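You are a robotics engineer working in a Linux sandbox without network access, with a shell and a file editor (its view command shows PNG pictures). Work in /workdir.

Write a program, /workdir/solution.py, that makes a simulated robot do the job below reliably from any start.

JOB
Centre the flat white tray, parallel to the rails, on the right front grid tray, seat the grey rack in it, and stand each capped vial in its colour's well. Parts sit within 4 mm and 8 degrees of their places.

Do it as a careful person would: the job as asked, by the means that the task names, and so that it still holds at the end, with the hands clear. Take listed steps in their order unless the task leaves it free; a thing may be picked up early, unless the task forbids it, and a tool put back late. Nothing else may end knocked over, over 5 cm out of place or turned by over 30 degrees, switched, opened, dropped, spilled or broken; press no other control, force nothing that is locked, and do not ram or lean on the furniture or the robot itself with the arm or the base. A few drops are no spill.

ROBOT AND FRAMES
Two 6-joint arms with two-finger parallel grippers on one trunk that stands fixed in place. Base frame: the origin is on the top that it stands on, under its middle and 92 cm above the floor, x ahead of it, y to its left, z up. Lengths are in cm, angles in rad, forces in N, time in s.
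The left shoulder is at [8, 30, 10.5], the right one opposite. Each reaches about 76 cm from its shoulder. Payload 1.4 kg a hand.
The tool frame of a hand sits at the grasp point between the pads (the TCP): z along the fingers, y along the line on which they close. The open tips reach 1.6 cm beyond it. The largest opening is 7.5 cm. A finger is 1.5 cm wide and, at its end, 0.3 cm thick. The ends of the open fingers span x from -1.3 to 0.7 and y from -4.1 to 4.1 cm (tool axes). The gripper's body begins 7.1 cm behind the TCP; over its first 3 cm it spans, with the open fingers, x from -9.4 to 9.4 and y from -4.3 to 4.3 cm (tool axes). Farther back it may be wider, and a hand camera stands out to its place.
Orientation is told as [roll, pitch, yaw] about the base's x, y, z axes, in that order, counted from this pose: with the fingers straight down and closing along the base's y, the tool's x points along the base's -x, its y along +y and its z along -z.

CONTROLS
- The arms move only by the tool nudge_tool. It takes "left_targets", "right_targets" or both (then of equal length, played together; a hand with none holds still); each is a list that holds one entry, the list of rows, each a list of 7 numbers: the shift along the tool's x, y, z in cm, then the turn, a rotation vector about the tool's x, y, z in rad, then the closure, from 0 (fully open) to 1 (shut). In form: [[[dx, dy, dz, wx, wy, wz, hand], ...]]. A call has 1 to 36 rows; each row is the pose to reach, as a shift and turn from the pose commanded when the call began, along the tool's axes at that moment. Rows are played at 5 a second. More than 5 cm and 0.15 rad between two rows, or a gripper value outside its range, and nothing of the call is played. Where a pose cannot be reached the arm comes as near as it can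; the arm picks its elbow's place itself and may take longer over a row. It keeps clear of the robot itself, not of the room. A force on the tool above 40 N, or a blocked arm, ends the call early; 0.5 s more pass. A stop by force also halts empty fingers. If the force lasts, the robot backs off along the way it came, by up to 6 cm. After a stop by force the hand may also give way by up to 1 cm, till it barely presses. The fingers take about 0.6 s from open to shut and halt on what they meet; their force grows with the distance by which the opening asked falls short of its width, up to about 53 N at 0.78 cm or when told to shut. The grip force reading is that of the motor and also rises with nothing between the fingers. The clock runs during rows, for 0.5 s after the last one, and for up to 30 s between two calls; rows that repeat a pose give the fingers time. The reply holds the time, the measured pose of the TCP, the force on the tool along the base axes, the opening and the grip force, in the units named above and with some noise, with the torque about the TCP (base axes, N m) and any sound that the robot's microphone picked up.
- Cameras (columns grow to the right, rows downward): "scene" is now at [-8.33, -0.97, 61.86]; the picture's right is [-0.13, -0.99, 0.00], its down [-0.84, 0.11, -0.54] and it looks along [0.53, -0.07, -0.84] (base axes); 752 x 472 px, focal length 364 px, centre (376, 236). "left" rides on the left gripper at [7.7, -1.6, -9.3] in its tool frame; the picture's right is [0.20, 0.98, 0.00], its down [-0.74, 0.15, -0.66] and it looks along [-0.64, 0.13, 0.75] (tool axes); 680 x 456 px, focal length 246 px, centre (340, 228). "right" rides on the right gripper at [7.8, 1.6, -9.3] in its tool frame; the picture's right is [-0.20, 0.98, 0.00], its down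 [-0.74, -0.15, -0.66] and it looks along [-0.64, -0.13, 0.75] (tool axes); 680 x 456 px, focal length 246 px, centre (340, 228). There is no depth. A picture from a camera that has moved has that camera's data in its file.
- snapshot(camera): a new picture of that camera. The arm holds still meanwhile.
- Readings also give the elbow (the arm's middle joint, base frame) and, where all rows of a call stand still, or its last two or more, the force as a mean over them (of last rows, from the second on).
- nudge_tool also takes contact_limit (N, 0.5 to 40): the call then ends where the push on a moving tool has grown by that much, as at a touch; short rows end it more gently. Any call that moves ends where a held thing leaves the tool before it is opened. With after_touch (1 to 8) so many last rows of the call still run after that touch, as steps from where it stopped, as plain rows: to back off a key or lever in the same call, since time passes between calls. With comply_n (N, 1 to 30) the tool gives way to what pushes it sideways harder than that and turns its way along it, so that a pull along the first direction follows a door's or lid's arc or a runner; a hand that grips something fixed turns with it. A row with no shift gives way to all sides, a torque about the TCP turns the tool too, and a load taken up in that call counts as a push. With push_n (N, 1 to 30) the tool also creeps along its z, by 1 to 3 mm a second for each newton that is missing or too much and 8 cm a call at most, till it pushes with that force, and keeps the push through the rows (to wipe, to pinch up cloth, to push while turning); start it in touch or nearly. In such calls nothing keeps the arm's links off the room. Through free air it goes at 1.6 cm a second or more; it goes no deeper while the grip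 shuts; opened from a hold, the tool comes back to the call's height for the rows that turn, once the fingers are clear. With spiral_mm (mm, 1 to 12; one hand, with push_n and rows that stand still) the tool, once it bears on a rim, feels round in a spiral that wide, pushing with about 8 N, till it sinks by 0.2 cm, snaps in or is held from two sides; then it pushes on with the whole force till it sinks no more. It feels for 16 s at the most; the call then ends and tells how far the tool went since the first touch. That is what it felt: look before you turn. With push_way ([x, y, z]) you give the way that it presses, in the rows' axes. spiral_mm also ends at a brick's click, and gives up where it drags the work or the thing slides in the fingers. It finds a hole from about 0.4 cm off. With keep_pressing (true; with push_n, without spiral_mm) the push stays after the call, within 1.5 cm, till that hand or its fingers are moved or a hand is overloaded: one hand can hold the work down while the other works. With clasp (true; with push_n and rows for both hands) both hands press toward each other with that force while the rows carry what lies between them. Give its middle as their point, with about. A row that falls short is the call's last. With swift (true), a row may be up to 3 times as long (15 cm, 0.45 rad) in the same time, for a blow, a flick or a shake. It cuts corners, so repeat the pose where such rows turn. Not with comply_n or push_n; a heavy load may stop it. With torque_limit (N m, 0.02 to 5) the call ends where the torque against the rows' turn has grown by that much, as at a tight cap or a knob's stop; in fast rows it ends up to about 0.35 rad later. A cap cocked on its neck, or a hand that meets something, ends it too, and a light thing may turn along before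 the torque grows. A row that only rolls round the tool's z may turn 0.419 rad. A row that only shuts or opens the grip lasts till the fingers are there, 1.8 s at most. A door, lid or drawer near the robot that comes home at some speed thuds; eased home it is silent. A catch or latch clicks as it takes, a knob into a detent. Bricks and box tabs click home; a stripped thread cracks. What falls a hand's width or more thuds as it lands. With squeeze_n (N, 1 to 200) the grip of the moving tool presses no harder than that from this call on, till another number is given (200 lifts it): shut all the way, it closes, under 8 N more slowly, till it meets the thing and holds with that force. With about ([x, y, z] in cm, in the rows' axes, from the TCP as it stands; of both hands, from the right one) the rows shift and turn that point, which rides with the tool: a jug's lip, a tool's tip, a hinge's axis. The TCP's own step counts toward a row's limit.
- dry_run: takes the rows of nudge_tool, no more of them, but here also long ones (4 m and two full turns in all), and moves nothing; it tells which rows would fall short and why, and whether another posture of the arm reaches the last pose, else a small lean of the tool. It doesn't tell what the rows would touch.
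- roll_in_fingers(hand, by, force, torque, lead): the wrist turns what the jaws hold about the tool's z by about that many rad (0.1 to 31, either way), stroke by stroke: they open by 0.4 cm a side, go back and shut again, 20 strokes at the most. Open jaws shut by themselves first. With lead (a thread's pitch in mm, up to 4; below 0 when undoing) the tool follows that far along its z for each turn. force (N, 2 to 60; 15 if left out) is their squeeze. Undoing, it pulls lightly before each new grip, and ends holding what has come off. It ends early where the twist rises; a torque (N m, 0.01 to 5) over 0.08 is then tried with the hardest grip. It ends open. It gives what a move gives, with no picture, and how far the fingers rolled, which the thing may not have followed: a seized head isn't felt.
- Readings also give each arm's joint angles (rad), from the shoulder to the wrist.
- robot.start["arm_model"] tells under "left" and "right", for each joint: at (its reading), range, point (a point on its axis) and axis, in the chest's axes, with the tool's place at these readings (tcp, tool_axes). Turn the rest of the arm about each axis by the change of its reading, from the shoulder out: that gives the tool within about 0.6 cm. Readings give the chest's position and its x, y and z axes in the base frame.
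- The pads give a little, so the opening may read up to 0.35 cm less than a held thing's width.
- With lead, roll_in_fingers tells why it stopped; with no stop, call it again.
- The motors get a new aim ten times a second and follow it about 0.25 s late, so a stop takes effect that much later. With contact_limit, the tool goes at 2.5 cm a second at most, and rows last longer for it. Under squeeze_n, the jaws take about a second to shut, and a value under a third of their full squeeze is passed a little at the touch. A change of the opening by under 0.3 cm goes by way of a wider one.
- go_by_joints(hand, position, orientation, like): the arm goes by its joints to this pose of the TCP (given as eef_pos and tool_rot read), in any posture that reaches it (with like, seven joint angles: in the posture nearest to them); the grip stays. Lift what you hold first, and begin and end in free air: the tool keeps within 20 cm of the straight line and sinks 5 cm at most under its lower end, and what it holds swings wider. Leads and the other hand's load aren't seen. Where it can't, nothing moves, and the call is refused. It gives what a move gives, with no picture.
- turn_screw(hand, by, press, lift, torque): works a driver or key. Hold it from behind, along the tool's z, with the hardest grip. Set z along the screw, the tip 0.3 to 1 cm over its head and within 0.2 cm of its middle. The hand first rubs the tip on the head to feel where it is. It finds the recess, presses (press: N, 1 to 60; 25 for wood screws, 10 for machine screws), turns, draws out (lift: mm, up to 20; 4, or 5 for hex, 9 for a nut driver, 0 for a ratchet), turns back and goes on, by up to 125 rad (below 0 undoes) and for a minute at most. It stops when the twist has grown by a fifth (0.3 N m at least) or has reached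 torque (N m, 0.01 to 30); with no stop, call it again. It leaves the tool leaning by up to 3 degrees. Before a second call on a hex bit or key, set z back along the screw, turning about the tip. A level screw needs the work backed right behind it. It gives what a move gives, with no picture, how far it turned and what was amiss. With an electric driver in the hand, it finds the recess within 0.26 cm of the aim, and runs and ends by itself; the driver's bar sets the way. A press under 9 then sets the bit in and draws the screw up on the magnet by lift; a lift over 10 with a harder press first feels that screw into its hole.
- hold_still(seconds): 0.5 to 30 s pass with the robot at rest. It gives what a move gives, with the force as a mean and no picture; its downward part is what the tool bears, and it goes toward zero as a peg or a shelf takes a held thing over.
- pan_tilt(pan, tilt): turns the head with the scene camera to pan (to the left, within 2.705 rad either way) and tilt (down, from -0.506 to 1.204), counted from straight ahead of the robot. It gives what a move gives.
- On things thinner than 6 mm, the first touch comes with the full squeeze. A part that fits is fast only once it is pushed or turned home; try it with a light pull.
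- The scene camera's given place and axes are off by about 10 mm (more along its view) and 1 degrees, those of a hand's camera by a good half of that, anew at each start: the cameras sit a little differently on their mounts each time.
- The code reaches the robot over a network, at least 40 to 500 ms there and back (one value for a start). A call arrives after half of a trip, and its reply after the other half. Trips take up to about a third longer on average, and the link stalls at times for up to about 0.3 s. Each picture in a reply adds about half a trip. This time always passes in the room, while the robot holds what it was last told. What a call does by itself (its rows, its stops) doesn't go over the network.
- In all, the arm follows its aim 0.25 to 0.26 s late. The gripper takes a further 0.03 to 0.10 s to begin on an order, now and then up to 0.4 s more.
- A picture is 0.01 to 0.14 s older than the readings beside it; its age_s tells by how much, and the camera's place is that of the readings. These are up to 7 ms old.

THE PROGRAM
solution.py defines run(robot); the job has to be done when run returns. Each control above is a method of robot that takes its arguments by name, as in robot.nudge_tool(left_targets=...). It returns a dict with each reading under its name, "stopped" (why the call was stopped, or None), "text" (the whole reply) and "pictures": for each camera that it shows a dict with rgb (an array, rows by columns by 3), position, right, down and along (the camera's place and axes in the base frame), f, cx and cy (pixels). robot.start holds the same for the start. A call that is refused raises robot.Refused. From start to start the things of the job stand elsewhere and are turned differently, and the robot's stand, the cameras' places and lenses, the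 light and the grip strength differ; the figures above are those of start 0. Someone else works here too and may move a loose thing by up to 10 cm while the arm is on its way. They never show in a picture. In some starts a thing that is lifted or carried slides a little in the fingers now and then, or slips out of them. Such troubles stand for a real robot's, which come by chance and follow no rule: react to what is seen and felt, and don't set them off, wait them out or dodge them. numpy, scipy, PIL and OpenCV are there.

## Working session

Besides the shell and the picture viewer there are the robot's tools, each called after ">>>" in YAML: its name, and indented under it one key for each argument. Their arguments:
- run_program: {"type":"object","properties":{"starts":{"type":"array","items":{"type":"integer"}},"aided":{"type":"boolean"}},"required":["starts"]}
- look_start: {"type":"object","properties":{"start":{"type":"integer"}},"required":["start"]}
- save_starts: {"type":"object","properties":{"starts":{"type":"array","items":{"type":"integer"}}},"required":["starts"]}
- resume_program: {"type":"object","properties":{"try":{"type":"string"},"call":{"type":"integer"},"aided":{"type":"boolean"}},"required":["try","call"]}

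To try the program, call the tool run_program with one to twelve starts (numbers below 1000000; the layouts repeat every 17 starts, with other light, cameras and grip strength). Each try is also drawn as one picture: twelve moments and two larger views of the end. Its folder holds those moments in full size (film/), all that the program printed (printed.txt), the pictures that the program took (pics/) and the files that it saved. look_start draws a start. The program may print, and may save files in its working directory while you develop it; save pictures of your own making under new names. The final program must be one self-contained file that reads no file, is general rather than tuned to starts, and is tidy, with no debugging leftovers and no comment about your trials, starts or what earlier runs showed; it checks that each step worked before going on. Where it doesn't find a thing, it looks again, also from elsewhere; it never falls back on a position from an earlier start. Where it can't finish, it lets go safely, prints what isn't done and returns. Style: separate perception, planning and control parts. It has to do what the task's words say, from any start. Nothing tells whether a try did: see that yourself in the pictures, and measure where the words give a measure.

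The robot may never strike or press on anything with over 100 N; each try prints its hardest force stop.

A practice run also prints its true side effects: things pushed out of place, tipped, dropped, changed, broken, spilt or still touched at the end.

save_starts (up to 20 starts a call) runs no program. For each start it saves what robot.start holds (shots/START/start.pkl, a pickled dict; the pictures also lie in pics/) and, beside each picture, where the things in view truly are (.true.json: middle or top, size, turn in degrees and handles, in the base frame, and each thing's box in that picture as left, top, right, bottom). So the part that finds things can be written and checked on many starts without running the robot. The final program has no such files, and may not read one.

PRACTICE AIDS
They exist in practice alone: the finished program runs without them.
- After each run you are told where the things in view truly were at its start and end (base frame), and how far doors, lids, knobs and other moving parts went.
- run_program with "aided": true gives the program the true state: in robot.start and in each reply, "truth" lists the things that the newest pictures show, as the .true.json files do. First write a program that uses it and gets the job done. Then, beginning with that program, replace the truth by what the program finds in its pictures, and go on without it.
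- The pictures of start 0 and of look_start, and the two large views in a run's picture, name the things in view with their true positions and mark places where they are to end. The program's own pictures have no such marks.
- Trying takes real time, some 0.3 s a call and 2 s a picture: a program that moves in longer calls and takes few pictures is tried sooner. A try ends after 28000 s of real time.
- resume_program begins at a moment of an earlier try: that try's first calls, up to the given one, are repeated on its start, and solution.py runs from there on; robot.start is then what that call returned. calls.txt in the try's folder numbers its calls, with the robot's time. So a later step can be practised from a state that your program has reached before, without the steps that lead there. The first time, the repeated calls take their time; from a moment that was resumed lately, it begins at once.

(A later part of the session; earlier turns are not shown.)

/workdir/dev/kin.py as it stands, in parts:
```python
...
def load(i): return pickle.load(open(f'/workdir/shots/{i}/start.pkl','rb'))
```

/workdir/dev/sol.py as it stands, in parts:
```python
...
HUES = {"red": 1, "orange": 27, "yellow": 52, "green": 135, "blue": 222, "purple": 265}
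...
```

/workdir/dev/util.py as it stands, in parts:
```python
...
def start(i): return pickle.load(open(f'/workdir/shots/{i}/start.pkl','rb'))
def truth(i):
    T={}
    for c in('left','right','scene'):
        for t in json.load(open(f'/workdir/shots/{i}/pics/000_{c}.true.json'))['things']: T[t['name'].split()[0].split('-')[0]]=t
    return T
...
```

```bash
cd /workdir; cat dev/parts/d_view.py dev/parts/e_grid.py
```

```text
# ======================================================================================================
# Perception
# ======================================================================================================

def sample(image, pixels):
    """Interpolated values of an image at a two-dimensional array of pixels."""
    pixels = np.clip(pixels, -9999, 9999).astype(np.float32)
    return cv2.remap(image, pixels[..., 0], pixels[..., 1], cv2.INTER_LINEAR, borderMode=cv2.BORDER_REPLICATE)


def peaks(score, size, least):
    """Rows and columns of the local maxima of a score, best first."""
    found = np.argwhere((score >= cv2.dilate(score, np.ones((size, size)))) & (score > least))
    return found[np.argsort(-score[tuple(found.T)])]


class View:
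    """A picture and the pose of its camera."""

    def __init__(self, picture):
        self.rgb = cv2.GaussianBlur(np.asarray(picture["rgb"], np.float32), (0, 0), 0.6)
        self.grey = self.rgb.mean(2)
        lit = (self.grey > 70) & (self.rgb.max(2) < 245)
        if lit.any():
            self.rgb /= np.median(self.rgb[lit] / self.grey[lit, None], 0)
        self.hsv = cv2.cvtColor(self.rgb, cv2.COLOR_RGB2HSV)
        self.covered = np.zeros(self.grey.shape, np.uint8)
        axes = Rotation.from_matrix(np.array([picture["right"], picture["down"], picture["along"]]).T)
        self.camera = pose(picture["position"], axes.as_matrix())
        self.focal = picture["f"]
        self.centre = np.array([picture["cx"], picture["cy"]]) - 0.5

    @property
    def eye(self):
        return self.camera[:3, 3]

    def tint(self, colour):
        """How far each pixel departs from grey toward this colour."""
        return self.rgb @ np.cos(np.radians(HUES[colour] - np.array([0, 120, 240]))).astype(np.float32)

    def vivid(self):
        return (self.hsv[..., 1] > 0.27) & (self.hsv[..., 1] * self.hsv[..., 2] > 28)

    def coloured(self, colour):
        slack = 15 if HUES[colour] < 90 else 21
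        return self.vivid() & (abs(wrapped(self.hsv[..., 0] - HUES[colour], 360)) < slack)

    def project(self, points):
        local = apply(inverse(self.camera), points)
        return local[..., :2] / np.maximum(local[..., 2:], 0.05) * self.focal + self.centre

    def rays(self, pixels):
        slopes = (np.asarray(pixels, float) - self.centre) / self.focal
        return unit(np.concatenate([slopes, np.ones_like(slopes[..., :1])], -1) @ self.camera[:3, :3].T)

    def on_level(self, pixels, height, frame=np.eye(4)):
        """Where the rays through these pixels meet the plane z = height of a frame, in that frame."""
        eye, rays = apply(inverse(frame), self.eye), self.rays(pixels) @ frame[:3, :3]
        return eye + rays * (height - eye[2]) / np.minimum(rays[..., 2:], -0.01)

    def shows(self, pixels, margin=4):
        """Which pixels lie in the picture, clear of the gripper."""
        size = np.array(self.grey.shape[::-1])
        inside = ((pixels >= margin) & (pixels < size - margin)).all(-1)
        at = np.clip(pixels + 0.5, 0, size - 1).astype(int)
        return inside & (self.covered[at[..., 1], at[..., 0]] == 0)

    def behind(self, pixels, bodies):
        """Which pixels fall on one of the convex bodies, each given by its corners."""
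        mask = np.zeros_like(self.covered)
        for corners in bodies:
            self.paint(mask, corners)
        at = np.clip(pixels + 0.5, 0, np.array(mask.shape[::-1]) - 1).astype(int)
        return mask[at[..., 1], at[..., 0]] > 0

    def paint(self, mask, corners, border=3):
        corners = corners[(corners - self.eye) @ self.camera[:3, 2] > 0.5]
        if len(corners) > 2:
            hull = cv2.convexHull(self.project(corners).round().astype(np.int32))
            cv2.fillConvexPoly(mask, hull, 1)
            cv2.polylines(mask, [hull], True, 1, 2 * border)

    def from_above(self, image, frame, half, cell):
        """An image of this view laid on the xy plane of a frame, where it is valid, and the points of its cells."""
        x, y = np.meshgrid(np.arange(-half[0], half[0], cell), np.arange(-half[1], half[1], cell), indexing="ij")
        points = apply(frame, np.stack([x, y, np.zeros_like(x)], -1))
        pixels = self.project(points)
        return sample(image.astype(np.float32), pixels), self.shows(pixels, 0), points


def outline(points, along, brighter):
    """Samples of an edge. Each is three points: on the edge, a little along it, a little to its brighter side."""
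    return np.stack(np.broadcast_arrays(points, points + 0.02 * along, points + 0.02 * brighter), -2).reshape(-1, 3, 3)


def circles(centres, radius, count, outward=1):
    ways = compass(count)
    return outline(np.reshape(centres, (-1, 1, 3)) + radius * ways, np.cross(UP, ways), outward * ways)


def edge_profiles(image, pixels, reach):
    """Cuts across a projected outline: its normals, the offsets along them, and the image's values there."""
    along = unit(pixels[:, 1] - pixels[:, 0])
    normals = np.c_[along[:, 1], -along[:, 0]]
    normals *= np.where(((pixels[:, 2] - pixels[:, 0]) * normals).sum(1) < 0, -1, 1)[:, None]
    offsets = np.arange(-reach - 1.5, reach + 1.6, 0.5)
    return normals, offsets, sample(image, pixels[:, :1] + normals[:, None] * offsets[:, None])


def steepest_rise(offsets, profiles):
    """For each profile the offset and height of its clearest rise, favouring those near the middle."""
    rise = profiles[:, 4:] - profiles[:, :-4]
    before, here, after, offsets = rise[:, :-2], rise[:, 1:-1], rise[:, 2:], offsets[3:-3]
    heights = np.where((here >= before) & (here > after), here, 0)
    best = np.arange(len(here)), (heights * (1 - 0.5 * (offsets / offsets[-1]) ** 2)).argmax(1)
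    bend = np.minimum(before[best] + after[best] - 2 * here[best], -1e-6)
    return offsets[best[1]] + np.clip(0.25 * (before[best] - after[best]) / bend, -0.25, 0.25), heights[best]


Edges = namedtuple("Edges", "points pixels normals sought")
Fit = namedtuple("Fit", "pose information agreeing share")


def find_edges(view, image, model, frame, reach, least, bodies=()):
    """Match a model's outline at this pose to rises in an image within reach pixels, except behind the bodies."""
    pixels = view.project(apply(frame, model))
    usable = view.shows(pixels[:, 0]) & ~view.behind(pixels[:, 0], bodies)
    if not usable.any():
        return Edges(np.zeros((0, 3)), np.zeros((0, 2)), np.zeros((0, 2)), 0)
    model, pixels = model[usable], pixels[usable]
    normals, offsets, profiles = edge_profiles(image, pixels, reach)
    shifts, heights = steepest_rise(offsets, profiles)
    found = heights > least
    return Edges(model[found, 0], (pixels[:, 0] + normals * shifts[:, None])[found], normals[found], len(model))


def joined(groups):
    points, pixels, normals, sought = zip(*groups)
    return Edges(np.concatenate(points), np.concatenate(pixels), np.concatenate(normals), sum(sought))


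def misses(view, edges, frame):
    """By how many pixels the model at this pose misses its edges."""
    return ((view.project(apply(frame, edges.points)) - edges.pixels) * edges.normals).sum(1)


def fit_pose(view, edges_at, believed, spread, reaches):
    """Refine a pose, known within spread, on the edges that edges_at(pose, reach) finds."""
    change = np.zeros(6)
    for reach in reaches:
        edges = edges_at(moved(believed, change), reach)
        change, information = solve(lambda x: misses(view, edges, moved(believed, x)), change, spread,
                                    robust=0.3 * reach)
    agreeing = int((abs(misses(view, edges, moved(believed, change))) < 0.9).sum())
    return Fit(moved(believed, change), information, agreeing, agreeing / max(edges.sought, 1))


def resting(shift, yaw):
    """The spread of the pose of a thing that rests on a level support."""
    return np.array([shift, shift, 0.1, 0.006, 0.006, yaw])


def loose(shift, angle):
    return np.repeat([shift, angle], 3)


# --- Grid trays ---------------------------------------------------------------------------------------

def grid_template(cell):
    """How a grid tray looks from above."""
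    x, y = np.meshgrid(*[np.arange(-(half // cell), half // cell + 1) * cell for half in GRID_HALF], indexing="ij")
    to_hole = length(np.stack([x, y], -1)[:, :, None] - GRID_HOLES[:, :2]).min(-1)
    notches = (abs(x) > 9.9) & (abs(y) < 2.8) | (abs(y) > 10.1) & (abs(x) < 3.3)
    return cv2.GaussianBlur(((to_hole > GRID_HOLE_RADIUS) & ~notches).astype(np.float32), (0, 0), 0.3 / cell)


def find_grids(view, cell=0.2):
    """Rough poses of the empty grid trays, in the robot's frame: the right front one first, or none at all."""
    template = grid_template(cell)

    def search(yaw):
        image, _, points = view.from_above(view.grey, flat_pose(55, 0, GRID_TOP, yaw), (42, 75), cell)
        score = cv2.matchTemplate(image, template, cv2.TM_CCOEFF_NORMED)
        return [(score[tuple(at)], flat_pose(*points[tuple(at + np.array(template.shape) // 2)][:2], 0, yaw))
                for at in peaks(score, int(36 / cell), 0.4)]

    def merit(yaw):
        return sum(score for score, _ in search(yaw)[:2])

    yaw = max(np.radians(np.arange(-30, 31, 3)), key=merit)
    yaw = max(yaw + np.radians(np.arange(-2, 2.1, 0.5)), key=merit)
    grids = [grid for _, grid in search(yaw)]
    places = np.reshape([turn(-yaw * UP) @ grid[:3, 3] for grid in grids], (-1, 3))
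    front = [i for i, place in enumerate(places) if place[0] < places[:, 0].min() + GRID_HALF[0]]
    if len(front) < 2:
        return []
    distances = length(places - places[min(front, key=lambda i: places[i, 1])])
    return [grids[i] for i in np.argsort(distances) if distances[i] < 40]


def hole_marks(view, bodies, cell=0.15):
    """Pixels of what looks like the middle of a grid tray's hole, nearest to the camera first."""
    image, valid, points = view.from_above(view.grey, pose(GRID_TOP * UP), (38, 38), cell)
    x, y = np.mgrid[-12:13, -12:13] * cell
    disc = cv2.GaussianBlur((np.hypot(x, y) > GRID_HOLE_RADIUS).astype(np.float32), (0, 0), 1.2)
    score = np.pad(cv2.matchTemplate(image, disc, cv2.TM_CCOEFF_NORMED), 12)
    lightest, darkest = cv2.dilate(image, np.ones((21, 21))), cv2.erode(image, np.ones((21, 21)))
    score *= (cv2.erode(valid.astype(np.uint8), np.ones((11, 11))) > 0) & (lightest > 100) & (lightest - darkest > 25)
    marks = points[tuple(peaks(score, 15, 0.55).T)]
    marks = marks[np.argsort(length(marks - view.eye))]
    pixels = view.project(marks[length(marks - view.eye) < 45])
    return pixels[~view.behind(pixels, bodies)]


def match_holes(view, grids, spread, bodies=()):
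    """The pose of the station, within spread of where it is believed, that lays the most holes on marks."""
    holes = np.concatenate([apply(grid, GRID_HOLES) for grid in grids])
    marks = hole_marks(view, bodies)
    seen = view.on_level(marks, GRID_TOP)
    gaps = length(seen[:, None] - holes)
    in_lattice = (length(seen[:, None] - seen) < 4.5).sum(1) > 2
    best, best_merit = None, 5.0
    for seed in np.flatnonzero(in_lattice & (gaps.min(1) < 3))[:9:3]:
        for hole in np.flatnonzero(gaps[seed] < 3 * spread[0] + 1):
            change = np.r_[seen[seed] - holes[hole], 0, 0, 0]
            for radius, slack in ((5.5, 1.1), (11, 0.9), (60, 0.8), (60, 0.5)):
                distances = length(view.on_level(marks, GRID_TOP, moved(np.eye(4), change))[:, None] - holes)
                used = (distances.min(1) < slack) & (length(seen - seen[seed]) < radius)
                matched = holes[distances.argmin(1)[used]]
                change, _ = solve(lambda x: (view.project(apply(moved(np.eye(4), x), matched)) - marks[used]).ravel() / 2,
                                  change, spread, 2)
            merit = used.sum() - 0.15 * np.square(change / spread).sum()
            if merit > best_merit:
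                best, best_merit = moved(np.eye(4), change), merit
    return best


def fit_grids(view, grids, believed, spread, play, bodies=()):
    """Fit the station's pose to the grid trays' holes, while each further grid tray may shift by about play.
    Returns the fit, or None where too few holes show, and the grid trays' poses in the station."""
    spread = np.r_[spread, np.tile([play, play, play / 30], len(grids) - 1)]
    unknowns = np.zeros(len(spread))

    def layout(x):
        return grids[:1] + [grid @ flat_pose(dx, dy, 0, yaw) for grid, (dx, dy, yaw) in zip(grids[1:], x[6:].reshape(-1, 3))]

    def frames(x):
        return [moved(believed, x[:6]) @ grid for grid in layout(x)]

    def residuals(x):
        return np.concatenate([misses(view, edges, frame) for edges, frame in zip(groups, frames(x))])

    distances = [length(apply(frame, GRID_HOLES) - view.eye) for frame in frames(unknowns)]
    models = [circles(GRID_HOLES[far < max(1.6 * np.min(distances), 32)], GRID_HOLE_RADIUS, 16) for far in distances]
    for reach in (4.5, 3, 2, 1.5):
        groups = [find_edges(view, view.grey, model, frame, reach, 10, bodies)
                  for model, frame in zip(models, frames(unknowns))]
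        unknowns, information = solve(residuals, unknowns, spread, robust=0.3 * reach)
    agreeing = int((abs(residuals(unknowns)) < 0.9).sum())
    others = information[6:, 6:] + np.diag(spread[6:] ** -2.0)
    information = information[:6, :6] - information[:6, 6:] @ np.linalg.solve(others, information[6:, :6])
    fit = Fit(moved(believed, unknowns[:6]), information, agreeing, agreeing / max(joined(groups).sought, 1))
    return (fit, layout(unknowns)) if agreeing > 70 and fit.share > 0.45 else (None, grids)
```

```bash
cd /workdir; cat dev/parts/f_things.py; cat dev/util.py dev/build.sh dev/mont.py
```

```text
# --- The hand's own fingers ---------------------------------------------------------------------------

def straight_edge(start, end, brighter, count):
    start, end = np.array(start, float), np.array(end, float)
    return outline(np.linspace(start, end, count + 2)[1:-1], unit(end - start), np.array(brighter, float))


def open_fingers_outline():
    y = FULL_OPENING / 2 + 0.03
    finger = np.concatenate([
        straight_edge((0.72, y + 0.23, 1.6), (0.87, y + 0.64, -1.31), (0, 1, 0), 10),
        straight_edge((0.87, y + 0.64, -1.31), (1.07, y + 2.155, -5.4), (0, 1, 0), 20),
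        straight_edge((0.72, y, 1.6), (0.72, y + 0.23, 1.6), UP, 3),
        straight_edge((0.72, y, 1.6), (-0.6, y, 1.6), UP, 5),
        straight_edge((-1.776, y, 0), (-4.172, y, -3.5), (-1, 0, 1), 25)])
    return np.concatenate([finger, finger * (1, -1, 1)])


def find_mount(views, nominal):
    """A hand camera's true pose in the tool frame, from the open fingers' outline in several pictures, or None."""
    view, image, model = views[0], np.mean([view.grey for view in views], 0), open_fingers_outline()
    tool = view.camera @ inverse(nominal)

    def contrast(shift):
        profiles = edge_profiles(image, view.project(apply(tool, model[::2] + shift)), 4)[2]
        return np.tanh((profiles[:, -1] - profiles[:, 0]) / 30).mean()

    shift = np.zeros(3)
    for step, count in ((0.3, 8), (0.1, 4)):
        shift = max(shift + step * np.array(list(itertools.product(range(-count, count + 1), repeat=3))), key=contrast)
    fit = fit_pose(view, lambda frame, reach: find_edges(view, image, model, frame, reach, 8),
                   tool @ pose(shift), loose(0.6, 0.012), (8, 5, 3, 2))
    return inverse(fit.pose) @ view.camera if fit.share > 0.6 else None


# --- White tray ---------------------------------------------------------------------------------------

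def tray_outline(eye):
    """The tray's edges that show from this point of its frame: the rim's outside and the walls facing the eye."""
    steps = [(TRAY_HALF, 0.02, TRAY_TOP - 0.03, -1), (TRAY_INNER_HALF, 0, TRAY_TOP - 0.03, 1),
             (TRAY_INNER_HALF, 0, TRAY_LEDGE, -1), (TRAY_POCKET_HALF, 0, TRAY_LEDGE, 1),
             (TRAY_POCKET_HALF, 0, TRAY_FLOOR, -1)]
    lines = []
    for (half, inset, height, brighter), axis, sign in itertools.product(steps, (0, 1), (-1, 1)):
        out, along = sign * np.eye(3)[axis], np.eye(3)[1 - axis] * (half[1 - axis] - 0.7)
        middle = out * (half[axis] - inset) + height * UP
        line = straight_edge(middle - along, middle + along, brighter * out, 14 if axis else 36)
        lines.append(line if half is TRAY_HALF else line[unit(eye - line[:, 0]) @ out < -0.25])
    return np.concatenate(lines)


def fit_tray(view, believed, spread, bodies=(), reaches=(6, 4, 2.5, 2)):
    def edges_at(frame, reach):
        return find_edges(view, view.grey, tray_outline(apply(inverse(frame), view.eye)), frame, reach, 7, bodies)

    return fit_pose(view, edges_at, believed, spread, reaches)


def tray_guesses(view, centre, half, yaws, cell=0.25):
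    """Level poses around a point at which the picture shows a plain bright oblong of the tray's size, best first."""
    def mean_over(image, size, shift=(0, 0)):
        blurred = cv2.blur(image, (int(size[1] / cell) | 1, int(size[0] / cell) | 1))
        return np.roll(blurred, (-round(shift[0] / cell), -round(shift[1] / cell)), (0, 1))

    (a, b), guesses = TRAY_HALF, []
    for yaw in yaws:
        image, valid, points = view.from_above(view.grey, raised(flat_pose(*centre, yaw), TRAY_TOP),
                                               (half + a, half + b), cell)
        valid = cv2.erode(valid.astype(np.float32), np.ones((5, 5)))
        across, along = [np.tanh((np.roll(image, -2, axis) - np.roll(image, 2, axis)) / 40) * valid for axis in (0, 1)]
        score = sum(-sign * (0.3 * mean_over(across, (0, 2 * b - 2), (sign * a, 0))
                             + 0.2 * mean_over(along, (2 * a - 2, 0), (0, sign * b))) for sign in (-1, 1))
        score -= mean_over((image < 110) * valid + abs(along), (2 * a - 1, 2 * b - 6))
        guesses += [(score[tuple(at)], flat_pose(*points[tuple(at)][:2], centre[2], yaw))
                    for at in peaks(score, 9, 0.1)[:2]]
    return [guess for _, guess in sorted(guesses, key=lambda entry: -entry[0])[:4]]


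# --- Rack ---------------------------------------------------------------------------------------------

def fit_rack(view, believed, spread, bodies=(), reaches=(7, 4, 2.5, 2)):
    rings = [(view.tint(colour), np.r_[circles(well, RING_RADII[0], 24), circles(well, RING_RADII[1], 32, -1)])
             for colour, well in WELLS.items()]

    def edges_at(frame, reach):
        return joined(find_edges(view, tint, ring, frame, reach, 12, bodies) for tint, ring in rings)

    return fit_pose(view, edges_at, believed, spread, reaches)


def rack_guesses(view, centre, half, cell=0.2):
    """The level pose around a point, if any, at which the picture shows the row of coloured rings."""
    radius = np.hypot(*np.mgrid[-12:13, -12:13]) * cell
    ring, hole = (radius > RING_RADII[0]) & (radius < RING_RADII[1]), radius < 0.9
    kernel = (ring / ring.sum() - 0.4 * hole / hole.sum()).astype(np.float32)
    responses = {}
    for colour in HUES:
        image, valid, points = view.from_above(view.coloured(colour), pose(centre + RACK_TOP * UP), (half + 14,) * 2, cell)
        responses[colour] = cv2.filter2D(image * valid, -1, kernel)
    yaws = np.radians(np.arange(-180, 180, 1.5))
    ways = np.c_[-np.sin(yaws), np.cos(yaws)]
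    best, best_score = [], 1.2
    for colour, response in responses.items():
        for at in peaks(response, 11, 0.3)[:3]:
            middles = at - ways * WELLS[colour][1] / cell
            score = sum(sample(responses[other], (middles + ways * well[1] / cell)[None, :, ::-1])[0]
                        for other, well in WELLS.items())
            if score.max() > best_score:
                place = points[0, 0, :2] + cell * middles[score.argmax()]
                best, best_score = [flat_pose(*place, centre[2], yaws[score.argmax()])], score.max()
    return best


# --- Vials --------------------------------------------------------------------------------------------

def cap_outline(eye):
    """The outline of a vial's cap as seen from this point of its frame."""
    ways = compass(40)
    toward = eye - CAP_MIDDLE * UP - CAP_RADIUS * ways
    heights = CAP_MIDDLE - CAP_THICKNESS / 2 * np.sign((toward * ways).sum(1) * toward[:, 2])
    return outline(CAP_RADIUS * ways + heights[:, None] * UP, np.cross(UP, ways), -ways)


def fit_vial(view, colour, believed, spread, bodies=(), reaches=(7, 4, 2.5, 2)):
    """Fit a vial by its cap; the spread is that of the cap's middle."""
    tint, to_cap = view.tint(colour), pose(CAP_MIDDLE * UP)

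    def edges_at(cap, reach):
        model = cap_outline(apply(to_cap @ inverse(cap), view.eye)) - CAP_MIDDLE * UP
        return find_edges(view, tint, model, cap, reach, 12, bodies)

    fit = fit_pose(view, edges_at, believed @ to_cap, spread, reaches)
    return fit._replace(pose=fit.pose @ inverse(to_cap))


Patch = namedtuple("Patch", "pixel place area hue")


def patches(view, mask, height, bodies=()):
    """The connected patches of a mask, with the place and the area that they would have at this height."""
    count, labels, stats, middles = cv2.connectedComponentsWithStats((mask & (view.covered == 0)).astype(np.uint8))
    found = []
    for label in np.flatnonzero((stats[:, 4] >= 8) & (np.arange(count) > 0) & ~view.behind(middles, bodies)):
        place, beside, below = view.on_level(middles[label] + [[0, 0], [1, 0], [0, 1]], height)
        hue = np.median(wrapped(view.hsv[..., 0][labels == label] - 150, 360)) + 150
        found.append(Patch(middles[label], place, stats[label, 4] * length(np.cross(beside - place, below - place)), hue))
    return found


def find_caps(view, bodies):
    """Poses of the vials on the bench by colour, from an overview. Large yellow plates mark the control panel,
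    whose buttons look like caps."""
    on_bench = [patch for patch in patches(view, view.vivid(), CAP_MIDDLE, bodies)
                if -55 < patch.place[0] < -GRID_HALF[0] and abs(patch.place[1]) < 70]
    plates = [patch.place[1] for patch in on_bench if patch.area > 15 and patch.hue < 70 and patch.place[1] < -30]
    caps = [patch for patch in on_bench if 1.2 < patch.area < 10 and patch.place[1] > max(plates, default=-99) + 5]
    off_hue = np.reshape([abs(cap.hue - hue) for cap in caps for hue in HUES.values()], (-1, len(HUES)))
    doubt = np.reshape([0.1 * abs(cap.place[1] - 10) + 2 * abs(cap.area - 5) for cap in caps], (-1, 1))
    pairs = zip(*linear_sum_assignment(np.where(off_hue < 20, off_hue + doubt, 100)))
    return {list(HUES)[j]: pose(caps[i].place - CAP_MIDDLE * UP) for i, j in pairs if off_hue[i, j] < 20}


import pickle,json,glob,time,sys
from sol import *
np.set_printoptions(precision=2,suppress=True,linewidth=200)
def start(i): return pickle.load(open(f'/workdir/shots/{i}/start.pkl','rb'))
def truth(i):
    T={}
    for c in('left','right','scene'):
        for t in json.load(open(f'/workdir/shots/{i}/pics/000_{c}.true.json'))['things']: T[t['name'].split()[0].split('-')[0]]=t
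    return T
def tpose(t): return flat_pose(t['centre'][0],t['centre'][1],t['foot_top_z'][0],np.radians(t['yaw']+90))
def log(name): return pickle.load(open(f'/workdir/runs/{name}/log.pkl','rb'))
def read_pose(r,h): return pose(r[h+'_eef_pos'],Rotation.from_euler('xyz',r[h+'_tool_rot']).as_matrix()@FINGERS_DOWN)
def deg(c): return np.r_[c[:3],np.degrees(c[3:])]
def save(ims,cols=2,out='/workdir/pics/a.png'):
    h=max(i.shape[0] for i in ims);w=max(i.shape[1] for i in ims)
    M=np.zeros((h*((len(ims)+cols-1)//cols),w*cols,3),np.uint8)
    for j,i in enumerate(ims):
        if i.ndim==2:i=np.dstack([i]*3)
        M[j//cols*h:j//cols*h+i.shape[0],j%cols*w:j%cols*w+i.shape[1]]=np.clip(i,0,255)
    cv2.imwrite(out,M[...,::-1])
def dots(im,px,col,s=1):
    for u,v in np.reshape(px,(-1,2)):
        u,v=int((u+.5)*s),int((v+.5)*s)
        if 0<=u<im.shape[1]-1 and 0<=v<im.shape[0]-1: im[v:v+2,u:u+2]=col
def top(v,frame,half,cell):
    _,_,P=v.from_above(v.grey,frame,half,cell); px=v.project(P); return (sample(v.rgb,px)*(v.shows(px,0)*.5+.5)[...,None])[::-1,::-1].copy()
#!/bin/bash
cd /workdir/dev; cat parts/*.py > sol.py
import sys,glob
from PIL import Image, ImageDraw
def mont(files,out,cols=2,scale=1.0,rot=True):
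    ims=[Image.open(f).convert('RGB') for f in files]
    ims=[im.rotate(180) if rot and im.size[0]==680 else im for im in ims]
    w=int(max(i.size[0] for i in ims)*scale);h=int(max(i.size[1] for i in ims)*scale)
    M=Image.new('RGB',(w*cols,h*((len(ims)+cols-1)//cols)))
    for j,(im,f) in enumerate(zip(ims,files)):
        im=im.resize((int(im.size[0]*scale),int(im.size[1]*scale)),Image.LANCZOS)
        ImageDraw.Draw(im).text((3,3),f.split('/')[-1],fill=(0,255,0))
        M.paste(im,((j%cols)*w,(j//cols)*h))
    M.save(out)
if __name__=='__main__':
    run=glob.glob(f'/workdir/runs/{int(sys.argv[1]):03d}_*')[0]
    cols=int(sys.argv[2]);scale=float(sys.argv[3])
    fs=[f for n in sys.argv[4:] for f in sorted(glob.glob(f'{run}/pics/{int(n):03d}_*.png'))]
    mont(fs,'/workdir/pics/a.png',cols,scale)
```

```bash
cd /workdir; cat solution.py; cat dev/kin.py dev/t7.py dev/t8.py dev/t15.py
```

```text
import numpy as np, pickle
from scipy.spatial.transform import Rotation as Rot
from scipy.optimize import least_squares
DOWN=np.diag([-1.,1,-1])
def tool_R(rpy): return Rot.from_euler('xyz',rpy).as_matrix()@DOWN
def rv(v): return Rot.from_rotvec(v).as_matrix()
class Kin:
    def __init__(s,start,side):
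        m=start['arm_model'][side]; idx=[0,1,3,4,5,6]
        c=np.array(start['chest position'])
        s.at=np.array(m['at'])[idx]; s.rng=np.array(m['range'])[idx]
        s.pt=np.array(m['point'])[idx]+c; s.ax=np.array(m['axis'])[idx]; s.ax/=np.linalg.norm(s.ax,axis=1)[:,None]
        s.tcp=np.array(m['tcp'])+c; s.R=np.array(m['tool_axes']).T
    def fk(s,q):
        p=s.tcp.copy(); R=s.R.copy()
        Rs=Rot.from_rotvec(s.ax*(q-s.at)[:,None]).as_matrix()
        for i in range(5,-1,-1):
            p=s.pt[i]+Rs[i]@(p-s.pt[i]); R=Rs[i]@R
        return p,R
    def ik(s,p,R,q0=None,margin=0.03):
        def f(q):
            a,B=s.fk(q); return np.r_[a-p,20*Rot.from_matrix(B@R.T).as_rotvec()]
        lo,hi=s.rng[:,0]+margin,s.rng[:,1]-margin
        r=least_squares(f,np.clip(s.at if q0 is None else q0,lo+1e-6,hi-1e-6),bounds=(lo,hi))
        return r.x,np.linalg.norm(r.fun)
import time
def ori(yaw,tilt): return rv([0,0,np.radians(yaw)])@DOWN@rv([0,np.radians(tilt),0])
def run(robot):
    log=[]; rng=np.random.default_rng(int(robot.start['pictures']['scene']['f']*10))
    def rec(tag,r): log.append((tag,r))
    def go(h,p,R,q):
        try:
            r=robot.go_by_joints(hand=h,position=list(map(float,p)),orientation=list(map(float,Rot.from_matrix(R@DOWN.T).as_euler('xyz'))),like=list(map(float,np.insert(q,2,0))))
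            rec(('go',h,p,R,q),r); return True
        except robot.Refused as e:
            print('refused',p,q,e); return False
    def snap(c): rec(('snap',c),robot.snapshot(camera=c))
    rec(('start',),robot.start)
    print(type(robot.start['truth']))
    T=robot.start['truth']; T=T['things'] if isinstance(T,dict) else T
    G=np.array([t['centre'] for t in T if t['name'].startswith('central')][0])
    for h,sg,N in (('right',-1,26),('left',1,14)):
        k=Kin(robot.start,h); U,_,V=np.linalg.svd(k.R); k.R=U@V; n=0
        while n<N:
            p=np.array([rng.uniform(18,46),sg*rng.uniform(-8,42),rng.uniform(13,19)])
            d=G-p; yaw=np.degrees(np.arctan2(d[1]+8,d[0]+2))+rng.uniform(-40,40)
            R=ori(yaw,rng.uniform(-25,25)); q,e=k.ik(p,R,margin=0.1)
            if e>0.01 or q[2]<0.3 or np.linalg.norm(d[:2]+[0,10])>36: continue
            if go(h,p,R,q): snap(h); n+=1
        if h=='right':
            p=np.array([38,G[1]-8,13.]);R=ori(45,-10);q,e=k.ik(p,R);go(h,p,R,q);snap(h)
            amp=np.array([.03,.03,.04,.1,.1,.16])
            for s in [.25,.5,.75,1,1.05,1.1,.75,.5,0,-.25,-.5,-.75,-1,-1.05,-1.1,-.5,0,0.5,1]:
                qq=q+amp*s; p2,R2=k.fk(qq)
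                row=np.r_[R.T@(p2-p),Rot.from_matrix(R.T@R2).as_rotvec()]
                r=robot.nudge_tool(right_targets=[[list(map(float,row*a))+[0] for a in (.5,1)]]); rec(('step',h,p2,R2,qq),r); p,R=p2,R2
                if s in(1.1,-1.1,0): 
                    rec(('hold',h,p2,R2,qq),robot.hold_still(seconds=2)); snap(h)
        p=np.array([20,sg*50,22.]);R=ori(sg*55,-10);q,e=k.ik(p,R);go(h,p,R,q);snap(h)
    for pan,tilt in ((0,0.95),(-0.9,0.7),(0.9,0.7),(0,0.3)):
        rec(('head',),robot.pan_tilt(pan=pan,tilt=tilt)); snap('scene')
    pickle.dump(log,open('log.pkl','wb'))
import numpy as np, pickle
from scipy.spatial.transform import Rotation as Rot
from scipy.optimize import least_squares
DOWN=np.diag([-1.,1,-1])
def tool_R(rpy): return Rot.from_euler('xyz',rpy).as_matrix()@DOWN
def rv(v): return Rot.from_rotvec(v).as_matrix()
class Kin:
    def __init__(s,start,side):
        m=start['arm_model'][side]; idx=[0,1,3,4,5,6]
        c=np.array(start['chest position'])
        s.at=np.array(m['at'])[idx]; s.rng=np.array(m['range'])[idx]
        s.pt=np.array(m['point'])[idx]+c; s.ax=np.array(m['axis'])[idx]; s.ax/=np.linalg.norm(s.ax,axis=1)[:,None]
        s.tcp=np.array(m['tcp'])+c; s.R=np.array(m['tool_axes']).T
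    def fk(s,q):
        p=s.tcp.copy(); R=s.R.copy()
        Rs=Rot.from_rotvec(s.ax*(q-s.at)[:,None]).as_matrix()
        for i in range(5,-1,-1):
            p=s.pt[i]+Rs[i]@(p-s.pt[i]); R=Rs[i]@R
        return p,R
    def ik(s,p,R,q0=None,margin=0.03):
        def f(q):
            a,B=s.fk(q); return np.r_[a-p,20*Rot.from_matrix(B@R.T).as_rotvec()]
        lo,hi=s.rng[:,0]+margin,s.rng[:,1]-margin
        r=least_squares(f,np.clip(s.at if q0 is None else q0,lo+1e-6,hi-1e-6),bounds=(lo,hi))
        return r.x,np.linalg.norm(r.fun)
def load(i): return pickle.load(open(f'/workdir/shots/{i}/start.pkl','rb'))
from util import *
from scipy.optimize import least_squares
out=pickle.load(open('fixes.pkl','rb'))
class K:
    def __init__(s,st,h):
        m=st['arm_model'][h]; idx=[0,1,3,4,5,6]; c=np.array(st['chest position'])
        s.at=np.array(m['at'])[idx]; s.pt=np.array(m['point'])[idx]+c; s.ax=unit(np.array(m['axis'])[idx]); s.T=pose(np.array(m['tcp'])+c,Rotation.from_matrix(np.array(m['tool_axes']).T).as_matrix())
    def chain(s,q):
        M=np.eye(4);P=[];A=[]
        for p,a,d in zip(s.pt,s.ax,q-s.at):
            P.append(apply(M,p));A.append(M[:3,:3]@a);R=turn(a*d);M=M@pose(p-R@p,R)
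        return M@s.T,np.array(P),np.array(A)
    def grav(s,q):
        T,P,A=s.chain(q)
        ms=[(1,1.47,(P[1]+P[2])/2),(2,0.98,(P[2]+P[3])/2),(3,0.47,(P[3]+P[4])/2+0*P[4]),(4,0.4,P[5]),(5,0.7,apply(T,[-4,0,-9]))]
        return np.array([sum(A[j]@np.cross(c-P[j],[0,0,-9.81*m/100]) for k,m,c in ms if k>=j) for j in range(6)])
if __name__=='__main__':
  for st,F0 in out.items():
    for h in('right','left'):
        k=K(start(st),h);F=[f for f in F0 if f['h']==h]
        M=[inverse(k.chain(f['q'])[0])@f['read'] for f in F]
        M0=moved(M[0],np.median([change_between(M[0],m) for m in M],0))
        for f in F:
            f['g']=k.grav(f['q']); f['sd']=np.sqrt(np.diag(np.linalg.inv(f['I']))); f['T']=f['read']@inverse(M0)
            T,P,A=k.chain(f['q']); f['J']=np.r_[np.cross(A,T[:3,3]-P).T,A.T]
        F=[f for f in F if f['sd'][:3].max()<0.25]
        for name,mask in (('off',[1,0,0,0]),('off+flex',[1,1,0,0]),('off+flex+dir',[1,1,1,0]),('all',[1,1,1,1])):
            def res(x,raw=False):
                o=[]
                for f in F:
                    dq=x[6:12]*mask[0]+x[12:18]*f['g']*mask[1]+x[18:24]*np.sign(f['qc']-f['q'])*mask[2]+x[24:30]*np.tanh(f['g']/0.05)*mask[3]
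                    T=k.chain(f['q']+dq)[0]@inverse(k.chain(f['q'])[0])@f['T']
                    o.append(deg(change_between(T,f['cam']@inverse(moved(M0,x[:6])))))
                return np.array(o) if raw else np.r_[(np.array(o)/[.1,.1,.1,.3,.3,.3]).ravel(),x/np.r_[.6,.6,.6,.012,.012,.012,[.04]*6,[.02]*6,[.01]*12]]
            SC=np.r_[[.6]*3,[.012]*27];s=least_squares(res,np.zeros(30),loss="soft_l1",x_scale=SC,max_nfev=15);s=least_squares(res,s.x,loss="cauchy",f_scale=2,x_scale=SC,max_nfev=15); r=res(s.x,True)
            print(st,h,len(F),name,np.median(abs(r),0)*1.48)
        print('   mount',deg(s.x[:6]),'\n   off',np.degrees(s.x[6:12]),'flex',np.degrees(s.x[12:18]),'\n   dir',np.degrees(s.x[18:24]),'gsign',np.degrees(s.x[24:]),'outl',(abs(r[:,:3]).max(1)>.6).sum())
        if st==2 and h=='right': print(np.c_[r,[f['sd'][:3].max() for f in F],[f['T'][:3,3] for f in F],[f['pic']['age_s'] for f in F]])
from t7 import *
for st,F0 in out.items():
    for h in('right','left'):
        k=K(start(st),h);F=[f for f in F0 if f['h']==h]
        M=[inverse(k.chain(f['q'])[0])@f['read'] for f in F]
        M0=moved(M[0],np.median([change_between(M[0],m) for m in M],0))
        for f in F:
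            f['g']=k.grav(f['q']); f['sd']=np.sqrt(np.diag(np.linalg.inv(f['I']))); f['T']=f['read']@inverse(M0); f['N']=inverse(k.chain(f['q'])[0])@f['T']
            d=f['qc']-f['q']; f['lag']=np.sign(d)*np.maximum(abs(d)-[.005,.017,.015,.013,.01,.011],0)*f['pic']['age_s']*10
        F=[f for f in F if f['sd'][:3].max()<0.25]
        if h=='right' and st!=9: print(np.array([np.r_[f['T'][:3,3],f['q'],deg(change_between(f['T'],f['cam']@inverse(M0)))] for f in F])[:18])
        for name,mask in (('off+base',[1,0,1,0]),('off+base+flex',[1,1,1,0]),('all',[1,1,1,1])):
            def res(x,raw=False):
                o=[]
                for f in F:
                    dq=x[6:12]*mask[0]+x[12:18]*f['g']*mask[1]+x[24:30]*f['lag']
                    T=pose(x[18:21]*mask[2],turn(x[21:24]*mask[3]))@k.chain(f['q']+dq)[0]@f['N']
                    o.append(deg(change_between(T,f['cam']@inverse(moved(M0,x[:6])))))
                o=np.array(o); o[:,:2]=wrapped(o[:,:2],np.array([3.666,3.259]))
                return o if raw else np.r_[(o/[.1,.1,.1,.3,.3,.3]).ravel(),x/SC]
            SC=np.r_[.6,.6,.6,.012,.012,.012,[.04]*6,[.01]*6,1,1,1,.02,.02,.02,[.3]*6]
            s=least_squares(res,np.zeros(30),loss="soft_l1",x_scale=SC,max_nfev=15);s=least_squares(res,s.x,loss="cauchy",f_scale=2,x_scale=SC,max_nfev=15); r=res(s.x,True)
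            print(st,h,len(F),name,np.median(abs(r),0)*1.48)
        print('   mount',deg(s.x[:6]),'\n   off',np.degrees(s.x[6:12]),'flex',np.degrees(s.x[12:18]),'\n   base',deg(s.x[18:24]),'lag',s.x[24:],'outl',(abs(r[:,:3]).max(1)>.6).sum())
from util import *
for i in range(34):
    T=truth(i); v=View(start(i)['pictures']['scene']); G=find_grids(v); g=tpose(T['central']); c0=v.camera
    if not G: print(i,'none');continue
    v.camera=inverse(G[0])@v.camera; grids=[inverse(G[0])@x for x in G]
    fit,grids=fit_grids(v,grids,np.eye(4),loose(2,.03),0.6)
    if fit is None: print(i,'nofit');continue
    v.camera=inverse(fit.pose)@v.camera
    err=lambda P,k:deg(change_between(tpose(T[k]),g@P))[[0,1,5]]
    t=time.time(); gs=tray_guesses(v,np.array([0,-20,0]),25,np.radians(np.arange(-30,31,3))); fs=[fit_tray(v,x,resting(1,.05),reaches=(3,2,1.5)) for x in gs]; f=max(fs,key=lambda f:f.agreeing) if fs else None
    r=[fit_rack(v,x,resting(1,.05),reaches=(2,1.5)) for x in rack_guesses(v,np.array([-25,0,0]),45)]
    caps=find_caps(v,[apply(x.pose,box(RACK_HALF,2.4)) for x in r])
    print(i,round(fit.share,2),grids[1][:2,3],(g@v.camera)[:3,3]-c0[:3,3],'tray',f and (err(f.pose,'flat'),round(f.share,2)),'rack',[(err(x.pose,'grey'),round(x.share,2)) for x in r],len(caps),np.max([length(err(p,k)[:2]) if k in T else 99 for k,p in caps.items()]).round(2),round(time.time()-t,1))
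    if i==0: print('pole',apply(g,v.on_level([[365,402],[330,402],[401,402],[365,367]],0)))
```

View /workdir/start0/pics/000_scene.png

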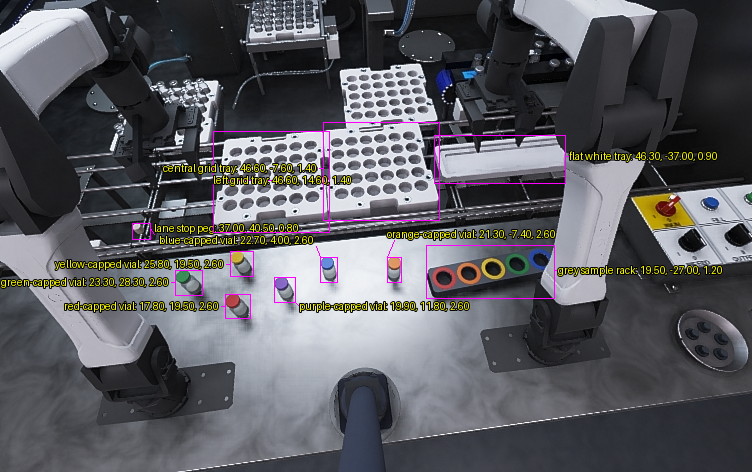

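```bash
cd /workdir/dev; python mont.py 3 3 0.7 3 8 13 20 25 30; python - <<'E'
from util import *
s=start(0)
for h in ('left','right'):
    print(h); 
    for k,v in s['arm_model'][h].items(): print(k,np.array(v).round(3).tolist())
print(json.dumps(json.load(open('/workdir/shots/0/pics/000_scene.true.json'))['things'][:12])[:3000])
for i in range(17):
    T=truth(i); print(i,'grid',T['central']['centre'][:2],'rack',T['grey']['centre'][:2],round(T['grey']['yaw']+90)%360,[ (k[0],np.round(T[k]['centre'][:2]).astype(int).tolist()) for k in HUES if k in T])
E
```

```text
left
at [0.011, 0.431, 0.0, 1.333, 1.383, 1.558, 0.013]
range [[-2.583, 3.019], [-1.536, 2.059], [0.0, 0.0], [0.035, 3.054], [-1.536, 1.536], [0.035, 3.107], [-2.059, 2.059]]
point [[6.0, 30.0, -4.09], [8.0, 29.98, 0.0], [8.0, 29.98, 0.0], [19.02, 29.86, 23.99], [44.21, 29.59, 25.18], [48.12, 29.55, 17.76], [44.15, 29.54, 14.25]]
axis [[0.0, 0.0, -1.0], [0.011, 1.0, 0.0], [0.0, 0.0, 0.0], [0.011, 1.0, 0.0], [0.011, 1.0, 0.0], [1.0, -0.011, -0.006], [0.006, 0.013, 1.0]]Traceback (most recent call last):
  File "<stdin>", line 5, in <module>
numpy._core._exceptions._UFuncOutputCastingError: Cannot cast ufunc 'multiply' output from dtype('float64') to dtype('bool') with casting rule 'same_kind'
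```

View /workdir/pics/a.png

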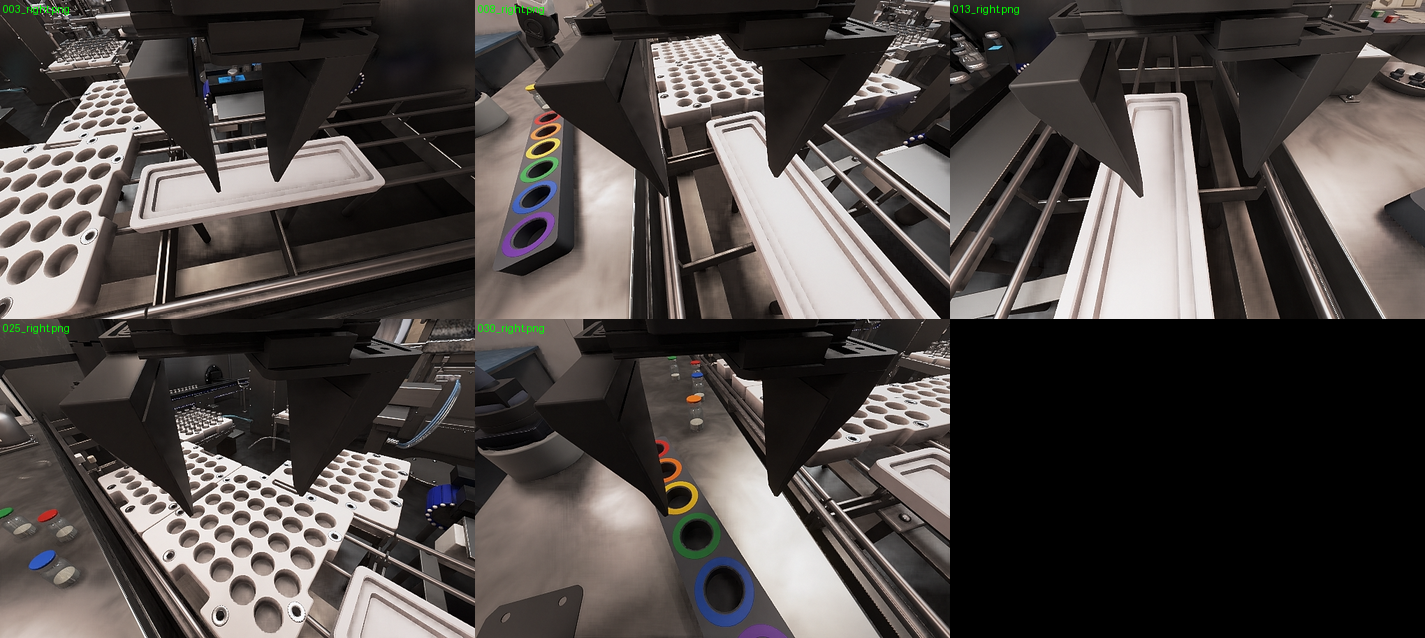

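```bash
cd /workdir/dev; python - <<'E'
from util import *
s=start(0)
for h in ('right',):
    for k,v in s['arm_model'][h].items(): print(k,v)
print([t['name'] for t in truth(0).values()]); print(truth(0)['flat'])
for i in range(17):
    T=truth(i); print(i,'grid',T['central']['centre'][:2],'rack',T['grey']['centre'][:2],round(T['grey']['yaw']+90)%360,' '.join('%s%s'%(k[0],np.round(T[k]['centre'][:2]).astype(int).tolist()) for k in HUES if k in T))
E
```

```text
at [0.01082, 0.44384, 0.0, 1.28491, 1.42401, 1.55683, 0.01396]
range [[-2.58309, 3.01942], [-1.53589, 2.05949], [0.0, 0.0], [0.03491, 3.05433], [-1.53589, 1.53589], [0.03491, 3.10669], [-2.05949, 2.05949]]
point [[6.0, -30.0, -4.09], [8.0, -29.98, 0.0], [8.0, -29.98, 0.0], [19.33, -29.85, 23.85], [44.47, -29.58, 25.92], [48.34, -29.54, 18.47], [44.35, -29.54, 14.99]]
axis [[0.0, 0.0, 1.0], [-0.0108, 0.9999, 0.0], [0.0, 0.0, 0.0], [-0.0108, 0.9999, 0.0], [-0.0108, 0.9999, 0.0], [-0.9999, -0.0108, 0.0112], [-0.0114, 0.0138, -0.9998]]
slides [False, False, False, False, False, False, False]
tcp [39.8, -29.34, 1.94]
tool_axes [[-0.9999, 0.0031, 0.0114], [0.0033, 0.9999, 0.0138], [-0.0114, 0.0138, -0.9998]]
['flat white tray', 'grey sample rack', 'green-capped vial', 'red-capped vial', 'purple-capped vial', 'yellow-capped vial', 'blue-capped vial', 'orange-capped vial', 'lane stop peg', 'left grid tray', 'central grid tray', 'glass vial']
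{'name': 'flat white tray', 'centre': [46.3, -37.0, 0.9], 'size': [32.2, 9.4, 1.8], 'yaw': -90.0, 'tilt': 0, 'foot_top_z': [0.0, 1.8], 'box': [434, 135, 565, 183]}
0 grid [46.6, -7.6] rack [19.5, -27.0] 4 r[18, 20] o[21, -7] y[26, 20] g[23, 28] b[23, 4] p[20, 12]
1 grid [41.6, -22.6] rack [20.1, -45.3] 355 r[22, 2] o[20, -14] y[14, -8] g[18, 10] b[19, -20] p[19, -3]
2 grid [46.6, -7.6] rack [21.0, -21.2] 17 r[26, 7] o[20, -1] y[14, 1] g[10, 10] b[26, -2] p[19, 13]
3 grid [46.6, -2.6] rack [19.0, -17.3] 14 r[27, 20] o[23, 1] y[13, 1] g[22, 27] b[26, 12] p[14, 6]
4 grid [46.6, -2.6] rack [21.9, -24.0] 3 r[21, 27] o[26, 2] y[16, 3] g[14, 18] b[15, -5] p[25, 19]
5 grid [46.6, -12.6] rack [15.5, -21.1] 0 r[13, 2] o[26, -14] y[21, 2] g[14, 13] b[22, -5] p[21, 10]
6 grid [46.6, -32.6] rack [17.7, -47.5] 17 r[27, -9] o[19, -24] y[14, -25] g[12, -12] b[24, -21] p[24, -15]
7 grid [46.6, -7.6] rack [23.6, -30.8] 349 r[16, 7] o[23, 6] y[16, 2] g[13, 21] b[26, -8] p[19, 14]
8 grid [46.6, -12.6] rack [22.4, -32.5] 348 r[26, 7] o[23, -11] y[16, -5] g[9, 11] b[23, -5] p[25, 18]
9 grid [46.6, -2.6] rack [19.3, -21.3] 352 r[20, 22] o[20, 7] y[27, 0] g[11, 16] b[21, 13] p[26, 28]
10 grid [46.6, 7.4] rack [14.6, -1.1] 4 r[15, 18] o[24, 10] y[23, 22] b[24, 4] p[25, 28]
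11 grid [41.6, -17.6] rack [15.9, -39.3] 5 r[19, 8] o[17, -16] y[8, -16] g[10, -2] b[15, -7] p[20, 1]
12 grid [46.6, -12.6] rack [26.3, -28.4] 0 r[21, 12] o[26, -10] y[16, -10] g[25, 24] b[26, 4] p[16, -1]
13 grid [41.6, -17.6] rack [17.9, -37.2] 346 r[21, 12] o[14, -5] y[22, -3] g[10, 11] b[11, -17] p[15, 1]
14 grid [46.6, -17.6] rack [21.5, -35.1] 345 r[10, -5] o[26, -18] y[23, 2] g[23, 20] b[18, -6] p[25, 6]
15 grid [46.6, -32.6] rack [18.8, -46.3] 21 r[20, -3] o[17, -26] y[15, -21] g[10, -14] b[21, -17] p[21, -8]
16 grid [46.6, 7.4] rack [16.3, -6.1] 330 r[23, 32] o[20, 15] y[18, 23] b[23, 21] p[11, 17]
```

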